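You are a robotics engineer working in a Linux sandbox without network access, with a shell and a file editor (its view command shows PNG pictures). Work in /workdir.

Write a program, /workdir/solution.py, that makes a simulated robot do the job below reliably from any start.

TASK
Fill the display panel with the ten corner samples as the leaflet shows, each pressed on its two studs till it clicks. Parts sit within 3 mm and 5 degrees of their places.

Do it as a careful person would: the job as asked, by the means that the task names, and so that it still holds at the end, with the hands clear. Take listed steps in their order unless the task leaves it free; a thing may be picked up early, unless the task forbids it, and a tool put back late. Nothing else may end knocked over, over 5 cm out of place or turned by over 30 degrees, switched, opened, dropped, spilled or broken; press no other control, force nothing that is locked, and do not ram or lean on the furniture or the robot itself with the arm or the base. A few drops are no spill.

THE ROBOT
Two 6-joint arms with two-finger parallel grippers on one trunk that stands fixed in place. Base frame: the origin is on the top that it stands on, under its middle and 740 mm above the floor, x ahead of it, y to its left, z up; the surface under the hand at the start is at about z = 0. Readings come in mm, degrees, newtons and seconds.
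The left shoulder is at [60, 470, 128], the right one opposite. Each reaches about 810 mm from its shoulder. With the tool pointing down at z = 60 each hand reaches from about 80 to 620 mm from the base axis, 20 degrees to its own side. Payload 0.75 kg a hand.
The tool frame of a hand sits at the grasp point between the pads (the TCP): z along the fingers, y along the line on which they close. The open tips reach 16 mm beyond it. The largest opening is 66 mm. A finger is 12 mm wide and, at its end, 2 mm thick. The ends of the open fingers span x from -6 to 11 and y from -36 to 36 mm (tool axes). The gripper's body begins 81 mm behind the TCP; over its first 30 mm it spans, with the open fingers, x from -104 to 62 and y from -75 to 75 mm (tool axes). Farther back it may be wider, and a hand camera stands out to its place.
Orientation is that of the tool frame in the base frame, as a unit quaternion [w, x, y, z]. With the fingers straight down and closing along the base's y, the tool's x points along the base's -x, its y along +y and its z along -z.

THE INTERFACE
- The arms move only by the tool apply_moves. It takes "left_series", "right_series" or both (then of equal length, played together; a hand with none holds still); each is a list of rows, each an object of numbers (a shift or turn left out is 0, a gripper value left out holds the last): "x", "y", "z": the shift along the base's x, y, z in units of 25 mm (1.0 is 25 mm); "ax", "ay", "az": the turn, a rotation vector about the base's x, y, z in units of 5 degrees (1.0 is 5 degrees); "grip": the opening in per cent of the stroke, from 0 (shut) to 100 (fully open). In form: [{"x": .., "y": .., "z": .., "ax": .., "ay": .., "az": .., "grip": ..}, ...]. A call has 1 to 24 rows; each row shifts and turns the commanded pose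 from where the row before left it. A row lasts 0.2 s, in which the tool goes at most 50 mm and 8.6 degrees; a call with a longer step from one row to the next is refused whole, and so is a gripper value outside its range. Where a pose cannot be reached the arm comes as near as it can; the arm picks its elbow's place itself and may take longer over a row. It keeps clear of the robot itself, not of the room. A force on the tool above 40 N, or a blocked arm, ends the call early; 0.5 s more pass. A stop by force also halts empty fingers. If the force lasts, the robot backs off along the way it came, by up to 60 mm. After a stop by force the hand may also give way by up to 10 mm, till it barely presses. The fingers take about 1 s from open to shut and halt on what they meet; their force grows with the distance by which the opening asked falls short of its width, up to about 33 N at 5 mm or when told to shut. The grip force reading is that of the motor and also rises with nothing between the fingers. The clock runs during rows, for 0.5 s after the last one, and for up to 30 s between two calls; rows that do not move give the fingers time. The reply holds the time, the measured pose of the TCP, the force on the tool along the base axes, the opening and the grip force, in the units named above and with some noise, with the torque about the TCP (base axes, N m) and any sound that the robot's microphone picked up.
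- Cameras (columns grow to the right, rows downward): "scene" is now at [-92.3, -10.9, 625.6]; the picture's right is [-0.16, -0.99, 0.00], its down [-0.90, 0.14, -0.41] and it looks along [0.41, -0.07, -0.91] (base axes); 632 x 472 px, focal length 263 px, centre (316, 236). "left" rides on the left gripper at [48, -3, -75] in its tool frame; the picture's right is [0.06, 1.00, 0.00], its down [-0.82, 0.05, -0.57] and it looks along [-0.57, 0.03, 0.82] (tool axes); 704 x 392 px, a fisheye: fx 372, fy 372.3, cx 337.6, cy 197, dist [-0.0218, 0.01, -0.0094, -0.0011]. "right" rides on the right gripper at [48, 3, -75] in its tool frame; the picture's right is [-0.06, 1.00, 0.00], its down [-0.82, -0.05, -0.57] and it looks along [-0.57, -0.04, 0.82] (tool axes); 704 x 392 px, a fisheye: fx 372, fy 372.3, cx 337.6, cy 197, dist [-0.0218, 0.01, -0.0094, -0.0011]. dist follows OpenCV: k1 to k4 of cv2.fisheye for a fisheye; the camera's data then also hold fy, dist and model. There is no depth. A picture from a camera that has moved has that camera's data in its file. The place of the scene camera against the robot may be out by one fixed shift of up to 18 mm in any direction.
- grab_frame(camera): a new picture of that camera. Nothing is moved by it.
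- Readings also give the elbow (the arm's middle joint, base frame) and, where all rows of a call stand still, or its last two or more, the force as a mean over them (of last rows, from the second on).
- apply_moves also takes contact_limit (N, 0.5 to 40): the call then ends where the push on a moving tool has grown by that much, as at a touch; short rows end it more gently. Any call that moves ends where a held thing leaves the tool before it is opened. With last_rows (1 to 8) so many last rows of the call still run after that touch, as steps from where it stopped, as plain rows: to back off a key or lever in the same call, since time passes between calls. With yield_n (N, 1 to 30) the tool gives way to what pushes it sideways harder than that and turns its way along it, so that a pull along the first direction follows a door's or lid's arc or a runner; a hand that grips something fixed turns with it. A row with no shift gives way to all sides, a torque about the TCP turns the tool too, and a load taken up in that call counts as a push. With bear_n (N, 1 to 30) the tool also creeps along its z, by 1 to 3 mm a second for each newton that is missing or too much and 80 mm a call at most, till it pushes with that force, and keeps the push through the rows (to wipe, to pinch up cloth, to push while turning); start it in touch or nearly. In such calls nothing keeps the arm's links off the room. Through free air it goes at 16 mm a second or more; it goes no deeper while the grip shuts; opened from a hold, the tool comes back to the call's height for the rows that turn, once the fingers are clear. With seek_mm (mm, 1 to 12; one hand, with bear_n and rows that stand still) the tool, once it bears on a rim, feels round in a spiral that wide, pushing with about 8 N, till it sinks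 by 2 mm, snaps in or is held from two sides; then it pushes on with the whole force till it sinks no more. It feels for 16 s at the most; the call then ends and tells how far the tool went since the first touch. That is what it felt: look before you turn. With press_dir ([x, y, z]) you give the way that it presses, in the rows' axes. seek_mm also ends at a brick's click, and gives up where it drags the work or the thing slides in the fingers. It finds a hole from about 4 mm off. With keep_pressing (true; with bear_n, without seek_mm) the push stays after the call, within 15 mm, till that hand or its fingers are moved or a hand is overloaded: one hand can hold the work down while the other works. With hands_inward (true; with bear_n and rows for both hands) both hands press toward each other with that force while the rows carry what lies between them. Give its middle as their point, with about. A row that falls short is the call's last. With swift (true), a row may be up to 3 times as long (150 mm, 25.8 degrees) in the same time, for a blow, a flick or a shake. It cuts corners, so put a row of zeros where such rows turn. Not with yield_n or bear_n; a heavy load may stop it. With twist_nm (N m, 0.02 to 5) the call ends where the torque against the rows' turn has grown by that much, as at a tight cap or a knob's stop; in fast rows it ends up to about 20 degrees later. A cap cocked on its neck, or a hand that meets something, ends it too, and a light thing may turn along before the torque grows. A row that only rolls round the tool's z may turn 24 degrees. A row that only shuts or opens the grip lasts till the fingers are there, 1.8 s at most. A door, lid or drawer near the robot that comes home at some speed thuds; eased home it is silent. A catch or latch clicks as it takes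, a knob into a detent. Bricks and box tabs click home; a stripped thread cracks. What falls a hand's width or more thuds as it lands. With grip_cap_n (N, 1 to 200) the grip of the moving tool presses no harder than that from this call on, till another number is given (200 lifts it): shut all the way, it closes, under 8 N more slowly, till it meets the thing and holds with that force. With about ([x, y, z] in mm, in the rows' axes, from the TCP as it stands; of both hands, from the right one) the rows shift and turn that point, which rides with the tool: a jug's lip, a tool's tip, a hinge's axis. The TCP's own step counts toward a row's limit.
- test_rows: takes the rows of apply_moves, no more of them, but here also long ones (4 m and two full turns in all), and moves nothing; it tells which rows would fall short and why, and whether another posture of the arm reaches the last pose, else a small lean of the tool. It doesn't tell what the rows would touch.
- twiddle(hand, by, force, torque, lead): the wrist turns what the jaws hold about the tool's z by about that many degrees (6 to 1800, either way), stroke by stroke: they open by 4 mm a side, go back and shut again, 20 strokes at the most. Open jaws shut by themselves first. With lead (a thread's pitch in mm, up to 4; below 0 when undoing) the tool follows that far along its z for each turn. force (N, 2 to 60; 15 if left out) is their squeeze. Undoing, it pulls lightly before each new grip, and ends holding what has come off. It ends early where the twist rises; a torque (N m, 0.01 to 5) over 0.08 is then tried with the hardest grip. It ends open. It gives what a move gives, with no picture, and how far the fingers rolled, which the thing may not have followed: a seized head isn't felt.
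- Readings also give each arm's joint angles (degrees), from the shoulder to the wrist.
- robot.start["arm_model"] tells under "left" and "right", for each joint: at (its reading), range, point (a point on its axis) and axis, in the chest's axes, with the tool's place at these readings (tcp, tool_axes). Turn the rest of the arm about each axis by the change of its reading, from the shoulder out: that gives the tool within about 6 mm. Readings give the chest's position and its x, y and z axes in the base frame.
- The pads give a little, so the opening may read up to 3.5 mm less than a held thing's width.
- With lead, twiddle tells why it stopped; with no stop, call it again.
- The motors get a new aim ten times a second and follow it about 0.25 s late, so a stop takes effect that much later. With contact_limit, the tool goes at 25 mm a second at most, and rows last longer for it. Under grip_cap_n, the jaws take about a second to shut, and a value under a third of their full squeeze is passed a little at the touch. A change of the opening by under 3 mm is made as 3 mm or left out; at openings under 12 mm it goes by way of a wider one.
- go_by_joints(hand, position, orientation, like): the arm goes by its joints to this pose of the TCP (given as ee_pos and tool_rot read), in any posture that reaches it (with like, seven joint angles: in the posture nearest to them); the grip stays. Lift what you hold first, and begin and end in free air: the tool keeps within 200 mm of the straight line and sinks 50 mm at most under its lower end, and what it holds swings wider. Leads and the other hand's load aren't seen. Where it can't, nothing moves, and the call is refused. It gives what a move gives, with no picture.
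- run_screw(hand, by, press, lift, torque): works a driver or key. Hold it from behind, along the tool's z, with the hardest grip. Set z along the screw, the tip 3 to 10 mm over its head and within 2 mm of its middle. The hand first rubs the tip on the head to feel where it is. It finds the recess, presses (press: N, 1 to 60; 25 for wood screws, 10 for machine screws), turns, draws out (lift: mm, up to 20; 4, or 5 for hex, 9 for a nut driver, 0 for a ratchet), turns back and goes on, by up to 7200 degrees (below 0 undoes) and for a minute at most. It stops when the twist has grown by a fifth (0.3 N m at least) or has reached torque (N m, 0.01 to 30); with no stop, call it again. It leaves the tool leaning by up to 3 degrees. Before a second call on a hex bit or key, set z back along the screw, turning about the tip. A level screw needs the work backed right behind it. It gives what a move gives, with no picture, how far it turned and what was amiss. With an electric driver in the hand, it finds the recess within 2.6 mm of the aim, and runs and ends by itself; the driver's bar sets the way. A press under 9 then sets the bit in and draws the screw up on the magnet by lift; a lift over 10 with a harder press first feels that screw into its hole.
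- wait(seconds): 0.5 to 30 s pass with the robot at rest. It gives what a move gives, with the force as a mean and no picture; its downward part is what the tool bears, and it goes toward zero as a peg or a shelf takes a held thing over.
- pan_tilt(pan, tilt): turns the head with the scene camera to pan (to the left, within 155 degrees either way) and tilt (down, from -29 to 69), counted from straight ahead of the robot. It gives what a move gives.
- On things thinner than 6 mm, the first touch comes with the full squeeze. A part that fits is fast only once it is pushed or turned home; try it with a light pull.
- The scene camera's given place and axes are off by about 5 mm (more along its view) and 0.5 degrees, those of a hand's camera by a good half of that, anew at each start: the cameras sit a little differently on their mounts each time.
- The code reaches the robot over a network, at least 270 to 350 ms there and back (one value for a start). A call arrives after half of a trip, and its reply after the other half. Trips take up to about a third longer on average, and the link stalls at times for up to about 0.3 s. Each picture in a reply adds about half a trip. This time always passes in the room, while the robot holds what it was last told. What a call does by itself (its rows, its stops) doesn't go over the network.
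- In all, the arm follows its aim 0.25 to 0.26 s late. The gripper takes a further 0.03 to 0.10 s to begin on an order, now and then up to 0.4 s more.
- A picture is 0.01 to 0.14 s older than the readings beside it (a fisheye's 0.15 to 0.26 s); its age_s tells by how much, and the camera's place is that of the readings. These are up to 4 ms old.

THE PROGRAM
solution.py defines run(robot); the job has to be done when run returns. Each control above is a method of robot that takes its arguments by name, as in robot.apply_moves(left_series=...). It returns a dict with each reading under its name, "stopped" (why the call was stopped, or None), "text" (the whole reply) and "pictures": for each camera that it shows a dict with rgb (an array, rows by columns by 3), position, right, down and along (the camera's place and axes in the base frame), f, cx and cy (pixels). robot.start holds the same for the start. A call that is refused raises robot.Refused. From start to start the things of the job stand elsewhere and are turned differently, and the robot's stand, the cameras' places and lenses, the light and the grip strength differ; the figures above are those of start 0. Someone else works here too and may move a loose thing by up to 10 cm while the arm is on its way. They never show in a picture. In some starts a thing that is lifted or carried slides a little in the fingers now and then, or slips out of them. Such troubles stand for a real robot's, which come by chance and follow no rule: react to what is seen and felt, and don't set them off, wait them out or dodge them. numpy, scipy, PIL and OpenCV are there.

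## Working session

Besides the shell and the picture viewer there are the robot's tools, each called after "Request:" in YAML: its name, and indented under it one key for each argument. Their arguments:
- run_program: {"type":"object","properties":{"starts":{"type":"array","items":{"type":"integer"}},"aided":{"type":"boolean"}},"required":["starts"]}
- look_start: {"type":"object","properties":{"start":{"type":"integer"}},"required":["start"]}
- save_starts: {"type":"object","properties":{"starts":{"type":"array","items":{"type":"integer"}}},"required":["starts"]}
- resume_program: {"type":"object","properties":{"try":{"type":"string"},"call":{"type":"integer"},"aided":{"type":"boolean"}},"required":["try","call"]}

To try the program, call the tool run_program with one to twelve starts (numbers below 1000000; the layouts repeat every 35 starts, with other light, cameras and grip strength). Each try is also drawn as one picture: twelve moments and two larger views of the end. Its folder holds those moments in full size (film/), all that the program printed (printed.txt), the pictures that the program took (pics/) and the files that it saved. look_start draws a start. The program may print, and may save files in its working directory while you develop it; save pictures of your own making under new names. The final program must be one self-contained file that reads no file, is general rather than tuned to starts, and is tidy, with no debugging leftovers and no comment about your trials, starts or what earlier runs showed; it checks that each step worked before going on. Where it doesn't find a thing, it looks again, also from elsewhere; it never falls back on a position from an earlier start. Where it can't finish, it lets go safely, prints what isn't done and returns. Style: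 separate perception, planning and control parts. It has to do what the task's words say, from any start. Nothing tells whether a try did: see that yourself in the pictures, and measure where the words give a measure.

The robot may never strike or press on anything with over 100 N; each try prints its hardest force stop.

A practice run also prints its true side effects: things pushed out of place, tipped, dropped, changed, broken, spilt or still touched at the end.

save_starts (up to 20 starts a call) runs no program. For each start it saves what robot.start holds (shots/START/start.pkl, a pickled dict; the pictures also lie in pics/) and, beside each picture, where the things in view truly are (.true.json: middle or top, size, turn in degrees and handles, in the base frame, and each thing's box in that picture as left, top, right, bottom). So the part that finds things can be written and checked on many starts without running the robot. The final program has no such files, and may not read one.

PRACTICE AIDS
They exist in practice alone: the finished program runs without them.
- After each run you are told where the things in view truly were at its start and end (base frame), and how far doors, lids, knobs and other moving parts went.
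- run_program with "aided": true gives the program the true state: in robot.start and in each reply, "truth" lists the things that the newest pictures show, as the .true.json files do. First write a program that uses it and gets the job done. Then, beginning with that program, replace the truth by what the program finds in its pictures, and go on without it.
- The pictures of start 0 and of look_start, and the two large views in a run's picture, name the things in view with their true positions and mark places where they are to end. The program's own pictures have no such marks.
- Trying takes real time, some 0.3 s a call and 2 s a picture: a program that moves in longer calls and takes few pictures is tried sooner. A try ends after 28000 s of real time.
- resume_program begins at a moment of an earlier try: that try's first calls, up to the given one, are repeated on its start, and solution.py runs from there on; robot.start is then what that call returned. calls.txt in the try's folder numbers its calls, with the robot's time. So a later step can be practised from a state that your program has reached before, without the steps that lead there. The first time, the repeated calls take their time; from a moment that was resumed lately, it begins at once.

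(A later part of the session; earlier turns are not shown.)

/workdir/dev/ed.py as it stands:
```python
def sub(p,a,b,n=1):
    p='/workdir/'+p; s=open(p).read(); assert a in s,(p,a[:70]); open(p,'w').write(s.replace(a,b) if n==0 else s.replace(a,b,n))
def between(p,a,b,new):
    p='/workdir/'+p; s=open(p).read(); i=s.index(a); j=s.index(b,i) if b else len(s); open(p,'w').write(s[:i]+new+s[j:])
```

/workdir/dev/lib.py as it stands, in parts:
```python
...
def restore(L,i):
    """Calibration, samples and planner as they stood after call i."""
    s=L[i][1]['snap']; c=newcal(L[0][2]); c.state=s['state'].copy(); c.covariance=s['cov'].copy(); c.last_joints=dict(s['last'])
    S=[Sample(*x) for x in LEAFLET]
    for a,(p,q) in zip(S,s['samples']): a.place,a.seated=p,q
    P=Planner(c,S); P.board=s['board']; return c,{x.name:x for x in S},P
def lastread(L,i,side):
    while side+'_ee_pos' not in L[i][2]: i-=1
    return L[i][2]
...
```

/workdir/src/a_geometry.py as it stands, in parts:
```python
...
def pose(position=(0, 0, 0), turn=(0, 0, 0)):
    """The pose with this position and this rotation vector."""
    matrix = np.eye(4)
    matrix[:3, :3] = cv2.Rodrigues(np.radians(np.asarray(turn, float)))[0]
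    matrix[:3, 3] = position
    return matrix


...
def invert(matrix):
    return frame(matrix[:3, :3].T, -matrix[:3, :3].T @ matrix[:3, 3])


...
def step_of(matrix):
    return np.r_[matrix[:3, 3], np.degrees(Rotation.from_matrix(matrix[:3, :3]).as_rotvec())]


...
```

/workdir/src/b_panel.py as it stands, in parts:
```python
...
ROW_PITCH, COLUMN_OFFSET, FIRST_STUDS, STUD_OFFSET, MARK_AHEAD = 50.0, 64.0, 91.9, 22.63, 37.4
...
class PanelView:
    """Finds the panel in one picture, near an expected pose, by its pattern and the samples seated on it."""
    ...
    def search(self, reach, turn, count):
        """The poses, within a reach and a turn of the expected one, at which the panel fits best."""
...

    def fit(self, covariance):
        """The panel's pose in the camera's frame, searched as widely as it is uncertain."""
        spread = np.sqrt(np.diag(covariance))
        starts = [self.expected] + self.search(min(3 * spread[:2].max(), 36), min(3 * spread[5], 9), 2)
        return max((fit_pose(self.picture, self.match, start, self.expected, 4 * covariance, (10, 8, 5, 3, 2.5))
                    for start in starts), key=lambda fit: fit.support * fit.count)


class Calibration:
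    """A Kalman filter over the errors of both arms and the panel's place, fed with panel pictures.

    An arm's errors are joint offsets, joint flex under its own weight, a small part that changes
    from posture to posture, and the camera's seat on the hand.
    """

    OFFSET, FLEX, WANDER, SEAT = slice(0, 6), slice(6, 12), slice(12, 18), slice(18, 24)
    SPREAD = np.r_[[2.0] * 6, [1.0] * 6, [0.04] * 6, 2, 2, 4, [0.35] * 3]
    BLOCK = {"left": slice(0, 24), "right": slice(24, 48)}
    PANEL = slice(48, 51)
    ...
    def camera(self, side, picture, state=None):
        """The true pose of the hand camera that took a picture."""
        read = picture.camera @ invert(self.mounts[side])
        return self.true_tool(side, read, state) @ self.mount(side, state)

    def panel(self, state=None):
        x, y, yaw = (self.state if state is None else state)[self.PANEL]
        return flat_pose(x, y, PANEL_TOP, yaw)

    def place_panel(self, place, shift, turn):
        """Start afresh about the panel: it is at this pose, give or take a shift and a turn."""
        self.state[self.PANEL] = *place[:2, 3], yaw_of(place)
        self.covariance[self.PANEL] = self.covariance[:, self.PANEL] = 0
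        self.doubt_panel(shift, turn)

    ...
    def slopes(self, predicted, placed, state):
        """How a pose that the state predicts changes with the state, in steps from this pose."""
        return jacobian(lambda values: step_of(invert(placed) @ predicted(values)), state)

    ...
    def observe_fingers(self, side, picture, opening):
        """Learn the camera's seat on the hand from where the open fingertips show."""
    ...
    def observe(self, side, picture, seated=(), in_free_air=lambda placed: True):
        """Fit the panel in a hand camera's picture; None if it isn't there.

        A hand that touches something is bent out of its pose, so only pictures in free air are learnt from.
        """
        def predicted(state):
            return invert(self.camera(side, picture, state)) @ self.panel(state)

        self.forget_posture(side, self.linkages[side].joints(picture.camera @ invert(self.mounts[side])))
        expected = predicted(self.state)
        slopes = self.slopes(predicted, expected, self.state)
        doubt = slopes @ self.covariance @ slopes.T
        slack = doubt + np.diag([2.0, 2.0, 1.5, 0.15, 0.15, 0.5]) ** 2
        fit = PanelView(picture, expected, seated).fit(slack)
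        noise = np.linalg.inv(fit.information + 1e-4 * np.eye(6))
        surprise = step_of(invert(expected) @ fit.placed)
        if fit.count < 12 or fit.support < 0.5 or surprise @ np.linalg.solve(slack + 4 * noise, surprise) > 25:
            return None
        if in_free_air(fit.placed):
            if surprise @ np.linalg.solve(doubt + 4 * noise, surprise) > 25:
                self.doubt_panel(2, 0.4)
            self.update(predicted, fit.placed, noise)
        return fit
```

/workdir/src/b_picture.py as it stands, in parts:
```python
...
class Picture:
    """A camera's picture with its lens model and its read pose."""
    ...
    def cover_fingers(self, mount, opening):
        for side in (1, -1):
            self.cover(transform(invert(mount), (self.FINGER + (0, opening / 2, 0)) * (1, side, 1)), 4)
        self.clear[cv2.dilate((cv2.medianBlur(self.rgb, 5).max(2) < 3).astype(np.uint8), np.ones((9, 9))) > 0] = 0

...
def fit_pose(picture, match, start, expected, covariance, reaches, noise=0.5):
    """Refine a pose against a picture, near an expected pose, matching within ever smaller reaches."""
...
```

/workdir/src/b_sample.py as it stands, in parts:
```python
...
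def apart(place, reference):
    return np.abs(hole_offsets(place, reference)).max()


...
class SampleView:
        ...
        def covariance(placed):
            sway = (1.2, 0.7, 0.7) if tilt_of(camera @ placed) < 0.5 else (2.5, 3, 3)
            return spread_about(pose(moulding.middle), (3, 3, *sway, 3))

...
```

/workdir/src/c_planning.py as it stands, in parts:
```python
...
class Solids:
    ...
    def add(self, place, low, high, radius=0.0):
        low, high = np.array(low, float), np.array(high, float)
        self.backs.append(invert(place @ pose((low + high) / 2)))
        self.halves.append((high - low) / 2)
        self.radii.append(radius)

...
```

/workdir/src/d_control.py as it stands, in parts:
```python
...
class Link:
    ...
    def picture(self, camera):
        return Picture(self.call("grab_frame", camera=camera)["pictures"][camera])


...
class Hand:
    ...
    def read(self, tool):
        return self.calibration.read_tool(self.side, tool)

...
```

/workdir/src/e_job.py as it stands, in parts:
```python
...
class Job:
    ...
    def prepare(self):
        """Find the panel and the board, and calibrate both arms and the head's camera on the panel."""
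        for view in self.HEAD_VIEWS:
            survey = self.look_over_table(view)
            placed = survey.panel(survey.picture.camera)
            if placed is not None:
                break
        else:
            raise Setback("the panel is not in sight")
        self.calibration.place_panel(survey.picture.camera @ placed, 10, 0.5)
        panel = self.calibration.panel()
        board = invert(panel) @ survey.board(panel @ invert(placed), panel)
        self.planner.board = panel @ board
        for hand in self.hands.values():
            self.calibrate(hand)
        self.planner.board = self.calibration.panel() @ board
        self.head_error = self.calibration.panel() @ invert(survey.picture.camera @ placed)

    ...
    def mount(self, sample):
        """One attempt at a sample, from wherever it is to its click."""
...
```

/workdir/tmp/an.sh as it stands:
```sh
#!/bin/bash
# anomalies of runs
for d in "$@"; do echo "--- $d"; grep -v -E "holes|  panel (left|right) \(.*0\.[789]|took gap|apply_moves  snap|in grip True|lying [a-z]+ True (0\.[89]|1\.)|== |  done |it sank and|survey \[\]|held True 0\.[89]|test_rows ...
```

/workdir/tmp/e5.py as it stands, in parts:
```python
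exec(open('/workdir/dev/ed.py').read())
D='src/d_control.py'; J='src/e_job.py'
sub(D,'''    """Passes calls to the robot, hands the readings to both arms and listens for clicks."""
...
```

```bash
cd /workdir; cat > tmp/mkfirst.py <<'E'
exec(open('/workdir/dev/lib.py').read())
out={}
for d in sorted(glob.glob('runs/02[2-9]_start*')):
    try: L=pickle.load(open(d+'/log.pkl','rb'))
    except Exception: continue
    n=next((i for i,(a,k,r) in enumerate(L) if k.get('kind')=='survey'),30)
    out[d[5:]]=L[:n+1]
pickle.dump(out,open('tmp/first.pkl','wb')); print(len(out))
for run,L in out.items():
    rows=[]
    for i,(n,k,r) in enumerate(L):
        if 'panel_fit' in k and k['panel_fit'] is not None:
            side=list(r['pictures'])[0]; c,S,P=restore(L,i-1); p=Picture(r['pictures'][side])
            rows.append((side,step_of(invert(invert(c.camera(side,p))@c.panel())@k['panel_fit'])))
    print(run,*[np.round(next(v for s,v in rows if s==h),0) for h in('left','right')],np.abs([v for s,v in rows[1:3]+rows[4:]]).max(0).round(0))
E
OMP_NUM_THREADS=1 timeout 500 python tmp/mkfirst.py
```

```text
36
022_start12 [-18.  -4.  -3.  -1.   1.   0.] [ 2. -7. -2. -2. -0.  6.] [1. 4. 0. 0. 0. 0.]
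022_start15 [-9.  0.  3.  2. -1.  2.] [-14.   8.   6.   2.   1.   2.] [3. 4. 1. 0. 1. 0.]
022_start22 [-3. -6. -4. -2.  2. -4.] [ 4. -3.  3. -1. -1.  3.] [0. 3. 1. 0. 0. 0.]
022_start9 [-10. -15.   1.  -1.  -1.   0.] [-7.  1. -2.  2.  1. -1.] [3. 2. 1. 0. 0. 0.]
023_start1 [-19. -18.  -0.  -2.   1.  -1.] [ 8. -3. -3. -1. -2. -1.] [4. 3. 1. 0. 1. 0.]
023_start10 [-19.  14.  -6.  -1.   5.   0.] [-4.  9.  5.  1. -2.  3.] [2. 1. 2. 0. 1. 0.]
023_start2 [22. -5. -5.  2. -2. -1.] [ 0. -1.  0. -1. -0.  2.] [1. 2. 1. 0. 0. 0.]
023_start4 [-12.  -7.  -2.  -1.  -1.   1.] [-11.   3.  -3.   2.   1.   2.] [2. 4. 0. 0. 1. 0.]
023_start5 [ 1. -9. -6.  1. -1. -0.] [-2. -4. -1.  1.  1. -3.] [3. 3. 1. 0. 0. 0.]
023_start6 [  1. -22.   0.  -2.   2.  -3.] [-4.  4. -1.  1. -1.  2.] [3. 1. 1. 0. 0. 0.]
023_start7 [ 0. -1. -5. -2.  5. -4.] [-5.  3.  7.  0. -2.  3.] [0. 1. 2. 1. 1. 0.]
023_start8 [ -3. -18.  -1.  -1.  -0.  -3.] [  3. -10.   4.  -1.  -2.  -3.] [3. 2. 1. 0. 1. 0.]
024_start11 [ 6. -5. -7. -2.  2.  1.] [-5.  2.  2.  1.  0.  2.] [1. 3. 2. 0. 1. 0.]
024_start13 [ 0.  0. -2. -2.  2. -2.] [-0. -9.  1. -1.  1.  1.] [2. 3. 1. 0. 0. 0.]
024_start14 [15. -3. -2.  0. -1. -1.] [-4.  2.  2.  1.  1. -5.] [1. 3. 1. 0. 0. 0.]
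024_start16 [  5. -17.  -2.  -2.   1.  -2.] [14. -5. -2. -2. -1.  1.] [1. 2. 0. 0. 0. 0.]
024_start17 [ 0. 26. -7.  1.  4.  2.] [ 8. -5.  3. -3. -6.  0.] [3. 2. 1. 0. 0. 0.]
024_start18 [ 5. 11. -5. -0.  2.  1.] [-6.  2.  6.  1. -0. -2.] [2. 3. 1. 0. 1. 0.]
024_start19 [ 6.  2. -6.  4. -3. -5.] [ -5. -14.  -0.  -4.   1.   1.] [2. 3. 1. 1. 0. 0.]
024_start20 [-11.  12.  -7.  -0.   4.  -1.] [-14.   8.   5.   3.   0.  -1.] [2. 3. 1. 0. 0. 0.]
024_start21 [-6. 26. -2.  1.  2.  2.] [ 2. 11.  0.  0. -4.  1.] [4. 3. 1. 0. 1. 0.]
024_start23 [-5. -7.  0. -2. -2. -2.] [ 5. -8. -2. -0.  1. -3.] [1. 3. 1. 0. 0. 0.]
024_start24 [ 6.  9. -5.  2. -2.  1.] [-0. -0. -5. -1. -1.  0.] [2. 2. 1. 0. 0. 0.]
024_start7 [ 0. -1. -5. -2.  5. -4.] [-5.  3.  7.  0. -2.  3.] [1. 1. 2. 1. 1. 0.]
026_start0 [13. -5. -7.  1.  0. -1.] [-7.  1. -2.  1.  1.  0.] [2. 2. 1. 0. 1. 0.]
026_start17 [-0. 26. -7.  1.  4.  2.] [ 8. -6.  3. -3. -6.  0.] [3. 1. 1. 0. 0. 0.]
026_start25 [  6. -12.  -0.  -2.  -1.   2.] [1. 4. 2. 0. 1. 2.] [1. 4. 2. 0. 0. 0.]
026_start26 [16. -8.  0.  1. -1.  2.] [ 8. -4. -6. -1.  1. -0.] [2. 3. 0. 0. 0. 0.]
026_start27 [-13.   6.   3.  -1.  -2.   1.] [-1.  0.  0.  1.  1. -1.] [2. 2. 1. 0. 1. 0.]
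026_start28 [ 7. -8.  1.  2. -4. -5.] [-0.  8.  2.  1. -0. -3.] [2. 4. 1. 1. 1. 0.]
026_start29 [  9. -12.  -1.  -1.   1.   1.] [11.  9.  2.  0. -2.  1.] [2. 1. 1. 1. 1. 0.]
026_start30 [-4. 11. -3. -0.  2. -1.] [-5. -3. -1. -0. -1.  2.] [1. 3. 1. 1. 0. 0.]
026_start31 [-10.  15.   1.   4.  -0.  -0.] [ 35. -11.  -2.   0.   2.  -4.] [2. 8. 2. 1. 1. 0.]
026_start32 [30. -9. -2. -2.  3. -1.] [-6.  2. -4.  3.  4. -4.] [2. 5. 1. 1. 0. 0.]
026_start33 [-18.  11.  -4.  -0.   2.  -0.] [-5. -8.  4. -1. -1.  2.] [2. 2. 1. 0. 0. 0.]
026_start34 [13. 21. -6. -3.  5.  3.] [13.  7. 10. -0. -2.  2.] [3. 5. 1. 0. 1. 0.]
```

```bash
cd /workdir; cat > tmp/e1.py <<'E'
import sys; sys.path.insert(0,'/workdir/dev')
from ed import *
between('src/b_panel.py','    def fit(self, covariance):','\n\nclass Calibration','''    def fit(self, covariance):
        """The panel's pose in the camera's frame, searched as widely as it is uncertain."""
        def best(starts):
            return max((fit_pose(self.picture, self.match, start, self.expected, 4 * covariance, (10, 8, 5, 3, 2.5))
                        for start in starts), key=lambda fit: fit.support * fit.count)

        spread = np.sqrt(np.diag(covariance))
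        reach, turn = min(3 * spread[:2].max(), 50), min(3 * spread[5], 9)
        if reach < ROW_PITCH / 2:
            return best([self.expected] + self.search(reach, turn, 2))
        fit = best(self.search(reach, turn, 8))
        # The pattern repeats from row to row; only the panel's ends tell the rows apart.
        return best([fit.placed @ pose((rows * ROW_PITCH, 0, 0)) for rows in (0, -1, 1)])
''')
sub('src/e_job.py','survey.picture.camera @ placed, 10, 0.5)','survey.picture.camera @ placed, 12, 0.5)')
E
python tmp/e1.py; cat > tmp/t_first.py <<'E'
exec(open('/workdir/dev/lib.py').read())
F=pickle.load(open('tmp/first.pkl','rb')); part=int(sys.argv[1]); rng=np.random.default_rng(part)
for run,L in list(F.items())[part::2]:
    c=None; line=[]
    for i,(n,k,r) in enumerate(L):
        if 'panel_fit' not in k: continue
        side=list(r['pictures'])[0]
        if c is None:
            c,S,P=restore(L,i-1); c.place_panel(c.panel(),12,.5); first=set()
        p=Picture(r['pictures'][side]); w=lastread(L,i,side)[side+'_width']
        c.observe_fingers(side,p,w); p.cover_fingers(c.mount(side),w)
        pred=lambda st:invert(c.camera(side,p,st))@c.panel(st)
        e=pred(c.state); sl=c.slopes(pred,e,c.state); cov=sl@c.covariance@sl.T+np.diag([2.0, 2.0, 1.5, 0.15, 0.15, 0.5]) ** 2
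        f=c.observe(side,p)
        if f is None: line.append('NONE'); continue
        d=step_of(invert(e)@f.placed); s=f'{f.support:.2f}/{d@np.linalg.solve(cov,d):.0f}'
        if side not in first:
            first.add(side); ok=''
            for _ in range(2):
                a=rng.uniform(0,6.28); b=rng.uniform(0,6.28)
                g=PanelView(p,f.placed@pose((42*np.cos(a),42*np.sin(a),rng.uniform(-10,10)),(6.5*np.cos(b),6.5*np.sin(b),rng.uniform(-6,6)))).fit(cov)
                ok+='+' if np.abs(step_of(invert(g.placed)@f.placed)).max()<1.5 else '-'
            s+=ok
        else: s+=f'(r{3*np.sqrt(np.diag(cov))[:2].max():.0f})'
        line.append(s)
    print(run,*line,c.state[48:],flush=True)
E
for p in 0 1; do OMP_NUM_THREADS=1 timeout 570 python tmp/t_first.py $p > tmp/tf$p.txt 2>&1 & done; wait; cat tmp/tf0.txt tmp/tf1.txt
```

```text
022_start12 0.94/1++ 0.91/2(r9) 0.99/1(r7) 0.90/9++ 0.92/2(r8) 0.90/2(r7) [358.68 -11.06   0.58]
022_start22 0.93/7++ 0.94/1(r9) 0.94/0(r7) 0.92/2++ 0.93/1(r8) 0.87/0(r7) [355.85 -10.82  -0.05]
023_start1 0.94/1++ 0.90/2(r9) 0.96/0(r7) 0.92/2++ 0.95/6(r8) 0.87/0(r7) [354.57 -14.55   0.37]
023_start2 0.92/4++ 0.92/2(r10) 0.94/0(r7) 0.91/1++ 0.94/1(r8) 0.87/1(r7) [362.4  -14.86   0.25]
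023_start5 0.89/1++ 0.93/2(r9) 0.94/0(r7) 0.90/2++ 0.93/3(r8) 0.87/1(r7) [356.79 -16.51   0.32]
023_start7 0.91/14++ 0.95/1(r10) 0.99/1(r7) 0.92/4++ 0.93/2(r8) 0.91/2(r7) [358.58 -12.51  -0.68]
024_start11 0.91/3++ 0.94/2(r10) 0.94/0(r7) 0.92/3++ 0.94/1(r8) 0.85/1(r7) [356.14 -12.34   0.16]
024_start14 0.94/1++ 0.93/1(r10) 0.94/1(r7) 0.90/5++ 0.95/2(r8) 0.88/1(r7) [358.23 -16.81  -0.21]
024_start17 0.93/5++ 0.93/2(r9) 0.94/1(r7) 0.92/16++ 0.95/2(r8) 0.89/1(r7) [361.58 -16.98  -0.76]
024_start19 0.91/8++ 0.93/2(r9) 0.94/1(r7) 0.90/4++ 0.93/2(r8) 0.90/1(r7) [369.68 -14.45   0.62]
024_start21 0.91/3++ 0.93/2(r9) 0.94/1(r8) 0.92/7++ 0.94/4(r8) 0.84/1(r7) [354.12 -16.87  -0.91]
024_start24 0.95/3++ 0.93/1(r9) 0.93/1(r7) 0.93/1++ 0.95/2(r8) 0.85/0(r7) [357.28 -17.98  -0.56]
026_start0 0.93/1++ 0.93/2(r10) 0.94/0(r7) 0.92/0++ 0.94/2(r8) 0.87/3(r7) [359.44 -16.47   0.16]
026_start25 0.92/1++ 0.95/2(r10) 0.99/1(r7) 0.92/3++ 0.96/2(r8) 0.85/0(r7) [356.35 -13.12   0.21]
026_start27 0.94/5++ 0.92/1(r9) 0.94/1(r8) 0.92/1++ 0.95/2(r8) 0.88/2(r7) [351.26 -13.65   0.2 ]
026_start29 0.93/2++ 0.93/0(r10) 0.94/0(r7) 0.92/1++ 0.96/3(r8) 0.86/1(r7) [356.62 -14.59   0.13]
026_start31 0.92/4++ 0.93/1(r9) 0.99/1(r8) 0.92/5++ 0.97/2(r10) 0.85/1(r7) [364.09 -19.77  -0.69]
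026_start33 0.93/2++ 0.92/2(r9) 0.96/1(r8) 0.88/2++ 0.91/1(r8) 0.91/1(r7) [358.4  -13.56  -0.09]
022_start15 0.92/3++ 0.93/2(r9) 0.94/1(r8) 0.90/2++ 0.93/4(r9) 0.93/2(r7) [353.89 -68.38   0.07]
022_start9 0.94/1++ 0.93/1(r9) 0.94/0(r7) 0.90/3++ 0.94/3(r8) 0.87/1(r7) [352.49 -15.14  -0.1 ]
023_start10 0.91/7++ 0.93/2(r9) 0.97/1(r7) 0.92/4++ 0.97/3(r8) 0.88/2(r7) [357.56 -14.45  -0.64]
023_start4 0.91/2++ 0.93/1(r9) 0.97/0(r7) 0.91/6++ 0.93/2(r8) 0.88/1(r7) [352.4  -14.77  -0.29]
023_start6 0.95/4++ 0.92/1(r10) 0.98/1(r7) 0.92/3++ 0.93/2(r8) 0.88/2(r7) [353.56 -14.3    0.21]
023_start8 0.94/1++ 0.94/1(r9) 0.95/0(r7) 0.94/4++ 0.93/3(r8) 0.87/1(r7) [358.14 -13.97   0.34]
024_start13 0.92/4++ 0.95/0(r10) 0.98/0(r7) 0.92/2++ 0.96/2(r8) 0.84/0(r7) [360.64 -10.45   0.33]
024_start16 0.93/2++ 0.92/0(r10) 0.98/0(r7) 0.93/2++ 0.94/1(r8) 0.88/1(r7) [357.91 -10.23   0.67]
024_start18 0.94/2++ 0.94/2(r9) 0.98/0(r7) 0.91/2++ 0.93/2(r8) 0.86/1(r7) [359.36 -14.21  -0.56]
024_start20 0.95/4++ 0.92/1(r9) 0.93/0(r7) 0.94/5++ 0.92/1(r8) 0.88/1(r7) [352.29 -16.29  -0.97]
024_start23 0.95/3++ 0.93/1(r9) 0.99/1(r8) 0.94/2++ 0.93/0(r8) 0.88/1(r7) [353.44 -13.58   0.45]
024_start7 0.92/14++ 0.94/1(r10) 0.98/1(r7) 0.92/4++ 0.92/2(r8) 0.88/2(r7) [358.32 -12.03  -0.66]
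026_start17 0.92/5++ 0.94/2(r9) 0.94/0(r7) 0.92/16++ 0.93/1(r8) 0.86/0(r7) [362.12 -16.53  -0.75]
026_start26 0.95/3++ 0.93/1(r10) 0.95/0(r7) 0.93/1++ 0.94/3(r8) 0.89/1(r7) [362.7  -13.99   0.59]
026_start28 0.93/9++ 0.90/4(r9) 0.97/1(r7) 0.93/4++ 0.92/2(r8) 0.88/1(r7) [353.73 -20.85   0.01]
026_start30 0.94/3++ 0.94/3(r9) 0.95/1(r7) 0.92/1++ 0.92/2(r8) 0.87/1(r7) [357.57 -15.67  -0.58]
026_start32 0.90/4++ 0.92/1(r11) 0.93/0(r7) 0.93/14++ 0.94/2(r8) 0.91/2(r7) [353.61 -15.15  -0.16]
026_start34 0.93/16++ 0.95/2(r10) 0.93/1(r7) 0.91/2++ 0.94/3(r8) 0.85/1(r7) [353.95 -13.24  -0.68]
```

```bash
cd /workdir; python - <<'E'
import sys; sys.path.insert(0,'/workdir/dev')
from ed import *
sub('src/b_panel.py','np.linalg.solve(slack + 4 * noise, surprise) > 25','np.linalg.solve(slack + 4 * noise, surprise) > 36')
E
N=16 tmp/an.sh 026_start{26,27,28,29,30,33,17,0}; grep -h "snaps" runs/026_start*/trace.txt
```

```text
--- 026_start26
 40    80   put down
320   583 snaps 10 pops 0
--- 026_start27
175   314   held True 1.0 123 slid [-2.2 -1.1  0.2  0.7 -0.6  0.1]
203   367   lying pink False 0.45 56 moved [-20.6   2.4   0.5   0.3   0.1  12.4] z,tilt [9.5 0.3] ([247.0, 266.0, 18.0], 111.0, 0, [9.0, 26.0])
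205   369   lying pink False 0.61 91 moved [-15.5   0.8   3.1   0.3  -0.8  21.3] z,tilt [12.1  0.9] ([247.0, 266.0, 18.0], 111.0, 0, [9.0, 26.0])
205   369 SETBACK in take it isn't where it was seen
321   572 snaps 10 pops 0
--- 026_start28
 66   127   put down
114   202   held True 0.78 105 slid [-2.   0.   3.8 -1.1  7.3 -0.7]
269   480   lying white True 0.69 167 moved [ 0.1  0.1  0.4 -0.1  0.  -0.4] z,tilt [25.4  0.1] ([299.0, 49.0, 34.0], -90.0, 0, [25.0, 43.0])
331   586 snaps 10 pops 0
--- 026_start29
 97   182   held True 0.79 106 slid [-2.1 -1.   6.  -1.9 -5.5 -0.3]
335   630 snaps 10 pops 0
--- 026_start30
252   444   held True 1.0 138 slid [ 0.8 -0.2  1.9 -1.1 -5.2 -0.1]
296   531 snaps 10 pops 0
--- 026_start33
 37    78   put down
226   446   lying pink True 0.64 95 moved [-0.6  0.4  2.2  0.5  2.3  1.1] z,tilt [6.8 0.4] ([261.0, 348.0, 18.0], -44.0, 0, [9.0, 26.0])
230   452   held True 1.0 112 slid [ 0.2  0.1 -2.5  0.5  0.7  1.1]
326   609 snaps 10 pops 0
--- 026_start17
315   577 snaps 10 pops 0
--- 026_start0
 37    78   put down
328   602 snaps 10 pops 0
328   602 snaps 10 pops 0
315   577 snaps 10 pops 0
396   721 snaps 10 pops 0
320   583 snaps 10 pops 0
321   572 snaps 10 pops 0
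331   586 snaps 10 pops 0
335   630 snaps 10 pops 0
296   531 snaps 10 pops 0
 91   169 snaps 0 pops 0
140   270 snaps 0 pops 0
326   609 snaps 10 pops 0
 95   194 snaps 0 pops 0
```

```bash
cd /workdir; sed -n 7,42p runs/026_start25/trace.txt | cut -c1-200; echo ...; grep -n -A22 "== pink" runs/026_start25/trace.txt | cut -c1-220 | head -50
```

```text
 22    50 survey [] [356.3 -13.1   0.2]
 23    50 == blue right at [ 253.6 -420.4   18.3   60.2    0. ] hold [36.  10.5 21.5] lean 0 flipped False
 25    56   lying blue True 0.81 256 moved [-0.2 -2.4  2.5 -0.4 -0.1 -4.5] z,tilt [11.5  0.4] ([253.0, -425.0, 19.0], -169.0, 0, [9.0, 28.0])
 31    64   held True 0.75 240 slid [ 0.5  2.1  0.7 -0.6 -0.2 -0. ]
 31    64   took gap [35.4 10.1  5.3] w 20.0
 33    70   holes [ 4.5 -0.7 24.5  4.6 -0.6 24.5] (71, 0.9) F [-5.8 -5.9 -1.4]
 37    74   holes [ 1.7 -0.9 13.7  1.8 -0.9 14. ] (55, 0.87) F [-4.7 -3.8 -1.8]
 42    81   holes [ 2.  -1.2  6.1  2.  -1.1  6.2] (63, 0.88) F [-4.5 -5.3 10.8]
 43    98    ! apply_moves stopped in row 6 (right hand): it sank and bears again, or is held from two sides; the commanded pose is now t  
 44    99   seek F [-5.4 -6.  -1.6] True
 45    99   holes [-0.3 -0.6  2.2 -0.1 -0.4  3.5] (51, 0.86) F [-5.4 -6.  -1.6]
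 50   105   holes [ 2.  -0.4 11.3  2.  -0.4 11.5] (51, 0.82) F [-1.5 -1.9 -2.3]
 53   109   holes [ 2.7 -1.   6.   2.7 -1.   6.1] (49, 0.86) F [ 0.9  2.6 10.8]
 54   122    ! apply_moves stopped in row 6 (right hand): it sank and bears again, or is held from two sides; the commanded pose is now t  
 55   123   seek F [-6.1 -5.9 -1.4] True
 56   123   holes [ 0.  -0.6  3.7  0.2 -0.5  4.4] (59, 0.89) F [-6.1 -5.9 -1.4]
 60   128   holes [1.9 0.2 8.5 1.8 0.1 8.8] (50, 0.83) F [ 4.7  5.  -1.5]
 62   131   holes [ 1.9 -0.3  6.1  1.8 -0.5  6.1] (61, 0.84) F [ 2.5  3.1 12.2]
 63   144    ! apply_moves stopped in row 6 (right hand): it sank and bears again, or is held from two sides; the commanded pose is now t  
 64   144   seek F [-5.3 -5.6 -0.5] True
 65   144   holes [-0.  -0.5  3.5 -0.  -0.6  3.9] (56, 0.89) F [-5.3 -5.6 -0.5]
 66   147 SETBACK in mount it doesn't go on its studs
 76   163   put down
 77   163 == blue right at [ 322.3 -338.2   18.3  135.2    0. ] hold [36.  10.5 21.5] lean 0 flipped False
 79   165   lying blue True 0.9 284 moved [ 1.3  1.6  1.3 -0.2  0.1 -0.1] z,tilt [10.3  0.3] ([323.0, -340.0, 19.0], -90.0, 0, [9.0, 28.0])
 85   173   took gap [39.3 10.1  5.8] w 20.0
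 87   177   holes [ 0.1 -2.1 24.5  0.2 -2.  24.6] (77, 0.96) F [-3.  -3.5 -0.4]
 89   179   holes [ 1.8 -0.2 10.4  1.8 -0.2 10.5] (58, 0.87) F [1.2 0.4 0.6]
 91   182   holes [ 2.2 -0.2  6.3  2.2 -0.2  6.4] (64, 0.91) F [ 0.9  2.1 15.8]
 92   197    ! apply_moves stopped in row 6 (right hand): it sank and bears again, or is held from two sides; the commanded pose is now t  
 93   198   seek F [-1.8 -2.6  0.3] True
 94   198   holes [ 0.  -0.6  4.3  0.1 -0.5  5.1] (55, 0.86) F [-1.8 -2.6  0.3]
 98   203   holes [ 2.3 -0.8 15.2  2.4 -0.7 15.5] (69, 0.91) F [-1.1 -2.1 -2.6]
101   207   holes [ 2.1  0.1  6.3  2.1 -0.   6.5] (62, 0.9) F [-7.2 -5.8  8. ]
102   218    ! apply_moves stopped in row 6 (right hand): it sank and bears again, or is held from two sides; the commanded pose is now t  
103   219   seek F [-4.7 -4.5 -1.1] True
...
96:256   490 == pink left at [ 233.9  372.9   17.5 -140.8    0. ] hold [35.9  9.  22.3] lean 10 flipped False
97-259   497   lying pink True 0.92 154 moved [ 7.3 -1.4  2.1  0.6  0.   2. ] z,tilt [11.1  0.6] ([233.0, 371.0, 18.0], -4.0, 0, [9.0, 26.0])
98-265   505   took gap [35.3  9.5  4.8] w 17.0
99-266   508    ! apply_moves stopped in row 5 (left hand): the held thing left the tool; the commanded pose is now the measured one  
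100-266   508 SETBACK in mount the left hand was stopped: stopped in row 5 (left hand): the held thing left the tool; the commanded pose is now the measured one
101-270   516 survey [] [351.7 -12.6   0.3]
102:271   516 == pink left at [ 245.5  313.9   17.5 -149.8    0. ] hold [35.9  9.  22.3] lean 10 flipped False
103-273   524   lying pink True 0.87 146 moved [ 7.6 -0.7  1.8  0.4  0.4  0.1] z,tilt [10.8  0.5] ([244.0, 312.0, 18.0], -15.0, 0, [9.0, 26.0])
104-278   532    ! apply_moves stopped in row 3 (left hand): the held thing left the tool; the commanded pose is now the measured one  
105-279   532   held True 0.74 60 slid [ -9.2  -2.1  20.7  -0.2 -13.6  -1. ]
106-279   532 SETBACK in take it isn't seen in the fingers
107-285   544 survey [] [351.7 -12.6   0.3]
108:286   544 == pink left at [ 236.5  312.9   17.5 -149.8    0. ] hold [35.9  9.  22.3] lean 10 flipped False
109-288   552   lying pink True 0.87 146 moved [ 8.  -0.7  1.8  0.6  0.2  0.9] z,tilt [10.8  0.7] ([235.0, 311.0, 18.0], -14.0, 0, [9.0, 26.0])
110-294   559   took gap [34.7  9.5  5.8] w 17.0
111-296   564   holes [-5.  -0.8 38.7 -5.2 -1.  39. ] (225, 0.85) F [-2.2  6.7 -0.8]
112-300   569   holes [1.2 0.7 7.5 1.4 0.9 7.2] (147, 0.9) F [ 3.1 -7.1  0.2]
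113-305   576   holes [ 0.1 -0.2  1.9  0.1 -0.2  2.1] (122, 0.92) F [-1.8  6.8  5.1]
114-310   583    ! apply_moves  snap 
115-310   583   press left in grip True [ 3.5 -8.7 24.3] w 17.0
116-314   587   done pink [351.8 -12.2   0.2] ([300.0, -77.0, 34.0], -90.0, 0, [25.0, 42.0]) ([356.0, -14.0, 20.0], -90.0, 0, [9.0, 31.0]) real 1368
117-315   587 == white left at [355.  215.9  18.  135.2   0. ] hold [11.  37.  21.5] lean 0 flipped False
118-317   593   lying white True 0.82 258 moved [-0.4  6.9  2.5 -0.2  0.5 -0.6] z,tilt [11.5  0.5] ([358.0, 210.0, 18.0], -91.0, 0, [9.0, 27.0])
119-323   600   took gap [10.1 35.7  3.9] w 21.3
120-325   604   holes [-0.7  1.7 38.4 -0.4  1.9 38.6] (303, 0.88) F [-3.3  5.  -0.8]
121-327   607   holes [-1.6  0.3 10.3 -1.7  0.3 10.1] (189, 0.84) F [ 0.2 -0.4  1.2]
122-331   614   holes [-0.  -0.4  2.5 -0.1 -0.5  1.8] (151, 0.84) F [-2.4  3.5  8. ]
123-335   620    ! apply_moves  snap 
124-335   620   press left in grip True [-0.9  1.4 22.5] w 21.3
125-339   625   done white [351.6 -12.6   0.2] ([299.0, 51.0, 34.0], -90.0, 0, [25.0, 43.0]) ([356.0, -14.0, 20.0], -90.0, 0, [9.0, 31.0]) real 1429
126-341   632 == orange right at [ 460.  -240.7   18.   144.2    0. ] hold [36.  10.5 21.5] lean 0 flipped False
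127-344   638   lying orange True 0.99 153 moved [ 3.5 -1.5  1.  -1.   0.7  4.7] z,tilt [10.   1.2] ([463.0, -239.0, 18.0], -76.0, 0, [9.0, 27.0])
128-350   646   took gap [36.9 10.   6.3] w 19.7
129-352   649   held True 0.97 134 slid [ 0.7 -0.3  2.5 -0.9 -4.4 -0.4]
130-352   649   holes [ 1.4 -0.7 35.3  1.1 -1.2 33. ] (214, 0.81) F [-1.9 -4.1 -0.8]
```

```bash
cd /workdir; sed -n 43,62p runs/026_start25/trace.txt | cut -c1-160; for s in 26 27 28 29 30 33 17 0; do grep -B3 -A3 "seek F" runs/026_start$s/trace.txt | cut -c1-130 | sed "s/^/$s: /"; done | head -90
```

```text
104   219   holes [-0.3  0.1  2.5 -0.3  0.   2.6] (53, 0.85) F [-4.7 -4.5 -1.1]
107   224    ! apply_moves  snap 
107   224   press right in grip True [ 2.1  1.8 22.9] w 19.7
111   229   done blue [355.1 -14.5   0.1] ([450.0, -79.0, 35.0], -90.0, 0, [25.0, 44.0]) ([357.0, -15.0, 20.0], -90.0, 0, [9.0, 31.0]) real 720
113   236 == gold left at [458.  349.2  19.   39.2   0. ] hold [42.  11.5 21.5] lean 0 flipped True
116   242   lying gold True 0.95 259 moved [-2.7 -2.1  3.2 -0.5 -0.3  0.2] z,tilt [12.2  0.6] ([459.0, 342.0, 19.0], 174.0, 0, [9.0, 29.0])
122   250   took gap [41.3 11.3  4.5] w 22.4
124   254   holes [ 0.5  3.9 36.2  0.7  4.1 36.3] (64, 0.98) F [-3.6  3.7 -0.6]
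128   260   holes [ 0.3 -0.1  6.8  0.3 -0.2  6.5] (49, 0.98) F [ 5.  -6.3 -1.2]
131   264   holes [ 0.8 -0.3  1.4  0.8 -0.2  1.3] (44, 0.96) F [ 0.4 -0.4  9.1]
135   270    ! apply_moves  snap 
135   270   press left in grip True [ 5.7 -7.  23. ] w 22.4
139   274   done gold [354.  -13.5   0.2] ([449.0, 49.0, 35.0], -90.0, 0, [25.0, 45.0]) ([357.0, -15.0, 20.0], -90.0, 0, [9.0, 31.0]) real 819
141   279 == silver right at [ 449.5 -384.5   17.6  -65.8    0. ] hold [34.   9.5 21.5] lean 0 flipped False
143   283   lying silver True 0.97 148 moved [-2.2 -4.7  1.  -0.5  0.7  4.9] z,tilt [10.   0.8] ([442.0, -385.0, 18.0], 74.0, 0, [9.0, 26.0])
149   290   took gap [32.5  9.1  5. ] w 18.1
152   299   holes [ 1.8 -0.9 35.3  1.8 -0.9 35.6] (197, 0.86) F [-3.  -3.8 -1. ]
154   302   holes [ 0.8 -0.7 12.4  0.7 -0.7 12.7] (142, 0.94) F [0.1 0.3 1.1]
157   306   holes [-0.   0.1  1.5  0.   0.1  1.7] (106, 0.91) F [-0.4  0.1 10. ]
160   311    ! apply_moves  snap 
26: 187   317   holes [0.4 1.3 8.3 0.5 1.3 8.4] (200, 0.9) F [ 4.1  7.6 -0.8]
26: 191   322   holes [ 2.6 -1.4  6.1  2.5 -1.4  5.9] (190, 0.95) F [-1.1 -0.1  9.1]
26: 192   336    ! apply_moves stopped in row 6 (right hand): it sank and bears again, or is held from two sides; the commanded pose i
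26: 193   337   seek F [-2.1 -3.4 -0.7] True
26: 194   337   holes [ 0.2 -0.5  1.8  0.1 -0.6  1.5] (178, 0.95) F [-2.1 -3.4 -0.7]
26: 197   343    ! apply_moves  snap 
26: 197   343   press right in grip True [ 1.4  3.1 25.1] w 18.9
26: --
26: 218   382   holes [ 0.3  0.9 12.4  0.3  0.9 12.6] (159, 0.91) F [-0.2  0.1 -0.3]
26: 222   388   holes [1.9 1.  6.2 1.9 1.  6.5] (146, 0.89) F [-0.7  0.2 15.1]
26: 223   401    ! apply_moves stopped in row 6 (left hand): it sank and bears again, or is held from two sides; the commanded pose is
26: 224   402   seek F [-3.   3.9  2.8] True
26: 225   402   holes [-0.8  0.   1.9 -0.6  0.2  2.9] (127, 0.9) F [-3.   3.9  2.8]
26: 228   408    ! apply_moves  snap 
26: 228   408   press left in grip True [ 1.9 -4.4 23.8] w 16.8
26: --
26: 274   480   holes [ 3.3 -1.6 37.5  3.3 -1.6 37.1] (260, 0.83) F [-2.1 -4.2 -0.9]
26: 278   486   holes [ 1.4 -1.7  9.2  1.5 -1.6  9.3] (173, 0.95) F [ 2.1  5.7 -1. ]
26: 280   489   holes [ 0.5 -0.5  4.2  0.3 -0.6  4.5] (180, 0.95) F [-2.  -2.5 10.8]
26: 282   508   seek F [-2.1 -3.8  0.4] True
26: 283   508   holes [-0.2 -0.4  2.5 -0.1 -0.2  2.8] (154, 0.88) F [-2.1 -3.8  0.4]
26: 286   513    ! apply_moves  snap 
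26: 286   513   press right in grip True [-0.6  0.7 23.5] w 20.2
26: --
26: 304   539   holes [ 3.2 -1.2 14.5  3.1 -1.2 13.9] (186, 0.87) F [1.  0.8 0.8]
26: 308   545   holes [ 3.  -1.7  6.5  2.9 -1.7  6.3] (171, 0.83) F [-1.4 -1.8 15.7]
26: 309   562    ! apply_moves stopped in row 6 (right hand): it sank and bears again, or is held from two sides; the commanded pose i
26: 310   563   seek F [-2.  -4.5  2.6] True
26: 311   563   holes [ 0.3 -0.5  2.7  0.2 -0.7  2.1] (177, 0.86) F [-2.  -4.5  2.6]
26: 314   568    ! apply_moves  snap 
26: 314   568   press right in grip True [ 0.   0.  18.6] w 19.4
27:  86   147   holes [-2.1  1.6 10.2 -2.   1.6 10.5] (121, 0.97) F [ 3.6  4.2 -0.7]
27:  88   150   holes [-1.   0.7  4.8 -1.1  0.6  4.8] (110, 0.96) F [-0.8 -1.4  8.3]
27:  89   163    ! apply_moves stopped in row 6 (right hand): it sank and bears again, or is held from two sides; the commanded pose i
27:  90   164   seek F [-3.7 -3.7 -1.2] True
27:  91   164   holes [-0.4 -0.2  3.5 -0.5 -0.4  4.1] (110, 0.93) F [-3.7 -3.7 -1.2]
27:  94   167   holes [-1.4  0.5  9.8 -1.4  0.6 10. ] (126, 0.94) F [ 6.2  6.4 -0.6]
27:  97   172   holes [-0.9  0.5  4.4 -0.9  0.5  4.5] (114, 0.97) F [-1.9 -1.1  9.1]
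27:  98   184    ! apply_moves stopped in row 6 (right hand): it sank and bears again, or is held from two sides; the commanded pose i
27:  99   185   seek F [-3.2 -3.6  3.7] True
27: 100   185   holes [-0.3 -0.4  1.9 -0.3 -0.4  3.3] (114, 0.94) F [-3.2 -3.6  3.7]
27: 103   188   holes [-1.5  0.8  9.8 -1.6  0.8  9.8] (129, 0.97) F [ 4.9  4.6 -0.3]
27: 105   192   holes [-1.4  1.   5.1 -1.4  1.   5.3] (114, 0.97) F [-0.5  0.3  6.1]
27: 106   202    ! apply_moves stopped in row 6 (right hand): it sank and bears again, or is held from two sides; the commanded pose i
27: 107   203   seek F [-5.4 -3.9  0.4] True
27: 108   203   holes [-0.1 -0.4  1.9 -0.2 -0.5  2.7] (115, 0.95) F [-5.4 -3.9  0.4]
27: 111   208    ! apply_moves  snap 
27: 111   208   press right in grip True [-2.9 -3.6 21.4] w 18.2
27: --
27: 181   324   holes [-3.6  0.9  5.8 -3.6  0.9  6.4] (189, 0.88) F [ 2.5  3.3 -2.1]
27: 186   331   holes [-2.9 -0.5  5.9 -2.9 -0.4  5.8] (152, 0.85) F [-0.4 -1.7  5.8]
27: 187   342    ! apply_moves stopped in row 6 (right hand): it sank and bears again, or is held from two sides; the commanded pose i
27: 188   343   seek F [-1.8 -1.2  2.2] True
27: 189   343   holes [-0.2 -0.7  2.  -0.1 -0.7  1.5] (136, 0.85) F [-1.8 -1.2  2.2]
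27: 193   349    ! apply_moves  snap 
27: 193   349   press right in grip True [ 1.8  4.3 23.9] w 19.2
27: --
27: 222   397   holes [-0.4 -1.9  9.8 -0.4 -1.9  9.6] (129, 0.89) F [ 1.6 -2.5  0.1]
27: 224   401   holes [-0.2 -2.   6.2 -0.2 -2.   6.6] (124, 0.89) F [-1.4  4.3 13.5]
27: 225   412    ! apply_moves stopped in row 6 (left hand): it sank and bears again, or is held from two sides; the commanded pose is
27: 226   413   seek F [-0.9  2.6  0.6] True
27: 227   413   holes [-0.5 -0.5  2.2  0.3  0.2  2.4] (117, 0.92) F [-0.9  2.6  0.6]
27: 231   419    ! apply_moves  snap 
27: 231   419   press left in grip True [ 1.8 -0.7 21.2] w 16.6
27: --
27: 277   487   holes [-0.5  1.  38.1 -0.5  1.  37.8] (228, 0.82) F [-2.2 -4.  -0.8]
27: 280   490   holes [-2.8  1.7  7.9 -2.8  1.7  8.4] (135, 0.84) F [ 1.7  4.4 -0.8]
27: 283   495   holes [-1.7  2.5  5.9 -1.7  2.5  5.8] (138, 0.86) F [ 0.8 -1.2 16.5]
27: 285   514   seek F [-1.1 -2.5  4. ] True
27: 286   514   holes [ 0.2 -0.2  1.5  0.2 -0.2  1.9] (140, 0.88) F [-1.1 -2.5  4. ]
27: 290   519    ! apply_moves  snap 
27: 290   519   press right in grip True [-0.3  1.2 22.8] w 20.2
28: 137   243   holes [-1.  -0.3 12.1 -1.1 -0.3 12.2] (122, 0.96) F [ 5.8 -7.7 -0.2]
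28: 142   250   holes [-3.   0.4  5.8 -2.8  0.6  5.8] (114, 0.93) F [-1.   0.7  6.4]
28: 143   264    ! apply_moves stopped in row 6 (left hand): it sank and bears again, or is held from two sides; the commanded pose is
28: 144   265   seek F [-4.6  6.9 -1.9] True
28: 145   265   holes [-0.3 -0.3  2.4 -0.4 -0.4  2.5] (97, 0.93) F [-4.6  6.9 -1.9]
28: 149   272    ! apply_moves  snap 
28: 149   272   press left in grip True [ 1.8 -2.6 27.3] w 17.3
28: --
28: 199   360   holes [-1.5 -0.8 10.  -1.5 -0.8  9.8] (167, 0.92) F [4.1 7.3 0.9]
28: 202   365   holes [0.7 0.7 4.2 0.6 0.6 3.7] (158, 0.93) F [-1.4 -2.   5.5]
28: 203   374    ! apply_moves stopped in row 6 (right hand): it sank and bears again, or is held from two sides; the commanded pose i
28: 204   375   seek F [1.  1.5 0.3] True
28: 205   375   holes [ 0.3 -0.2  1.2  0.3 -0.3  1. ] (155, 0.95) F [1.  1.5 0.3]
28: 208   381    ! apply_moves  snap 
28: 208   381   press right in grip True [ 3.3  5.2 22.6] w 19.2
29:  37    75   holes [ 0.3 -0.9  6.9  0.4 -0.8  7.1] (75, 0.9) F [ 6.3  6.3 -1.1]
29:  39    78   holes [ 1.  -2.   6.1  1.  -2.   6.1] (75, 0.91) F [ 1.8  2.5 12.5]
29:  40    87    ! apply_moves stopped in row 6 (right hand): it sank and bears again, or is held from two sides; the commanded pose i
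```

```bash
cd /workdir; cat tmp/pr.py; python tmp/pr.py 026_start25 right blue 31 66 | cut -c1-210
```

```text
exec(open('/workdir/dev/lib.py').read())
np.set_printoptions(precision=1,suppress=True,linewidth=220)
def show(L,side,name,a,b):
  for i in range(a,b+1):
    n,k,r=L[i]
    if side+'_ee_pos' not in r or n=='grab_frame': continue
    c,S,P=restore(L,i); rd=readpose(r,side); t=c.true_tool(side,rd); cmd=L[i-1][1]["snap"]['hands'][side][3]
    tr=[x for x in r.get('truth',[]) if x['name'].startswith(name)]
    print(i,n[:5],len(k.get(side+'_series',[])),'t',r['t'],'true',t[:3,3],'cmd-read',(cmd-rd)[:3,3],'F',np.array(r[side+'_contact_force']),'w',r[side+'_width'],r.get('heard') or '',(r['stopped'] or '')[:30],(tr[0]["centre"],tr[0]["yaw"],tr[0]["foot_top_z"]) if tr else "")
if __name__=='__main__':
  L=runlog(sys.argv[1]); show(L,sys.argv[2],sys.argv[3],int(sys.argv[4]),int(sys.argv[5]))
32 apply 14 t 69.6 true [449.8 -57.   71. ] cmd-read [4.2 0.9 7.5] F [-5.5 -6.3 -1.7] w 20.0   ([447.0, -75.0, 58.0], -90.0, [49.0, 68.0])
34 apply 3 t 72.0 true [449.7 -60.6  53.1] cmd-read [5.3 0.1 5. ] F [0.9 1.6 1.5] w 20.0   ([448.0, -78.0, 41.0], -90.0, [30.0, 51.0])
35 apply 2 t 73.2 true [450.  -60.5  54.5] cmd-read [ 6.1  2.3 18.1] F [-2.1 -3.  -2.1] w 20.0   ([448.0, -78.0, 42.0], -90.0, [32.0, 52.0])
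36 apply 2 t 74.4 true [451.  -59.3  60.4] cmd-read [ 5.5  1.8 14.9] F [-4.7 -3.8 -1.8] w 20.0   ([449.0, -77.0, 48.0], -90.0, [38.0, 57.0])
38 apply 2 t 76.5 true [451.1 -61.5  51.3] cmd-read [ 4.6  2.4 10.3] F [2.7 2.  0.9] w 20.0   ([449.0, -79.0, 39.0], -90.0, [29.0, 49.0])
39 apply 2 t 77.7 true [450.8 -62.1  54.8] cmd-read [ 3.7  6.  14.1] F [-4.5 -3.7 -1. ] w 20.0   ([449.0, -79.0, 42.0], -90.0, [32.0, 53.0])
40 apply 2 t 78.9 true [452.  -58.7  59.1] cmd-read [ 3.3  4.8 10.3] F [-5.7 -5.5 -1.2] w 20.0   ([451.0, -76.0, 46.0], -90.0, [37.0, 56.0])
41 apply 7 t 81.2 true [451.1 -59.3  52.3] cmd-read [ 1.2  0.3 -6.1] F [-4.5 -5.3 10.8] w 20.0   ([449.0, -77.0, 40.0], -90.0, [30.0, 50.0])
43 apply 6 t 97.8 true [452.6 -60.9  47.5] cmd-read [-0.3  1.8 -1.3] F [4.3 5.8 4.7] w 20.0  stopped in row 6 (right hand): ([450.0, -79.0, 36.0], -90.0, [25.0, 48.0])
44 go_by 0 t 98.9 true [452.5 -61.1  48.2] cmd-read [ 3.7  3.2 10.5] F [-5.4 -6.  -1.6] w 20.0   ([450.0, -79.0, 37.0], -90.0, [26.0, 48.0])
46 apply 3 t 101.2 true [451.7 -61.8  59.3] cmd-read [ 3.4  3.4 21.9] F [-0.6 -1.9 -1.3] w 20.0   ([450.0, -79.0, 48.0], -91.0, [37.0, 60.0])
47 apply 2 t 102.4 true [450.9 -59.   52.5] cmd-read [ 1.8  3.6 24.4] F [7.7 7.9 0.2] w 20.0   ([449.0, -77.0, 41.0], -90.0, [31.0, 51.0])
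48 apply 2 t 103.6 true [452.1 -60.9  56.2] cmd-read [ 2.2  3.5 23.5] F [ 5.8  4.9 -0.1] w 20.0   ([451.0, -79.0, 45.0], -90.0, [34.0, 55.0])
49 apply 2 t 104.8 true [450.6 -59.8  56.7] cmd-read [ 2.4  3.7 20.7] F [-1.5 -1.9 -2.3] w 20.0   ([449.0, -77.0, 45.0], -90.0, [36.0, 55.0])
51 apply 7 t 107.9 true [450.5 -59.   51.5] cmd-read [1.  0.2 3.4] F [-4.9 -4.7  3.7] w 20.0   ([449.0, -77.0, 40.0], -90.0, [30.0, 50.0])
52 apply 3 t 109.4 true [450.6 -58.9  51.5] cmd-read [-0.  -0.9 -2.2] F [ 0.9  2.6 10.8] w 20.0   ([449.0, -77.0, 40.0], -90.0, [30.0, 50.0])
54 apply 6 t 121.8 true [451.8 -61.2  46.7] cmd-read [-1.2  1.4  2.6] F [ 0.1 -0.8  4.9] w 20.0  stopped in row 6 (right hand): ([450.0, -79.0, 36.0], -90.0, [26.0, 46.0])
55 go_by 0 t 122.8 true [451.8 -61.   48.7] cmd-read [ 2.8  3.3 18.7] F [-6.1 -5.9 -1.4] w 20.0   ([450.0, -79.0, 38.0], -90.0, [27.0, 48.0])
57 apply 3 t 125.1 true [452.  -59.9  65.6] cmd-read [ 2.7  2.  17.9] F [-1.5 -1.9 -2. ] w 20.0   ([450.0, -78.0, 55.0], -91.0, [44.0, 65.0])
58 apply 2 t 126.3 true [450.4 -61.3  50.1] cmd-read [ 2.1  3.9 23.8] F [ 6.6  7.4 -1.1] w 20.0   ([449.0, -79.0, 39.0], -90.0, [29.0, 50.0])
59 apply 2 t 127.5 true [450.1 -60.3  53.6] cmd-read [ 3.2  3.8 26.8] F [ 4.7  5.  -1.5] w 20.0   ([449.0, -78.0, 43.0], -90.0, [33.0, 53.0])
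61 apply 8 t 130.8 true [450.4 -60.1  51. ] cmd-read [0.8 0.6 1.8] F [ 2.5  3.1 12.2] w 20.0   ([449.0, -78.0, 40.0], -90.0, [30.0, 50.0])
63 apply 6 t 143.5 true [452.2 -61.3  46. ] cmd-read [-1.   1.8  6.8] F [-0.2  0.5  4.2] w 20.0  stopped in row 6 (right hand): ([450.0, -79.0, 36.0], -90.0, [26.0, 46.0])
64 go_by 0 t 144.5 true [452.1 -61.5  47.5] cmd-read [ 3.   3.2 17.6] F [-5.3 -5.6 -0.5] w 20.0   ([450.0, -79.0, 38.0], -90.0, [28.0, 48.0])
66 apply 3 t 146.7 true [454.2 -59.4  71.2] cmd-read [ 0.8  0.9 11.1] F [-5.  -4.7 -1.3] w 20.0   ([452.0, -77.0, 61.0], -90.0, [51.0, 71.0])
```

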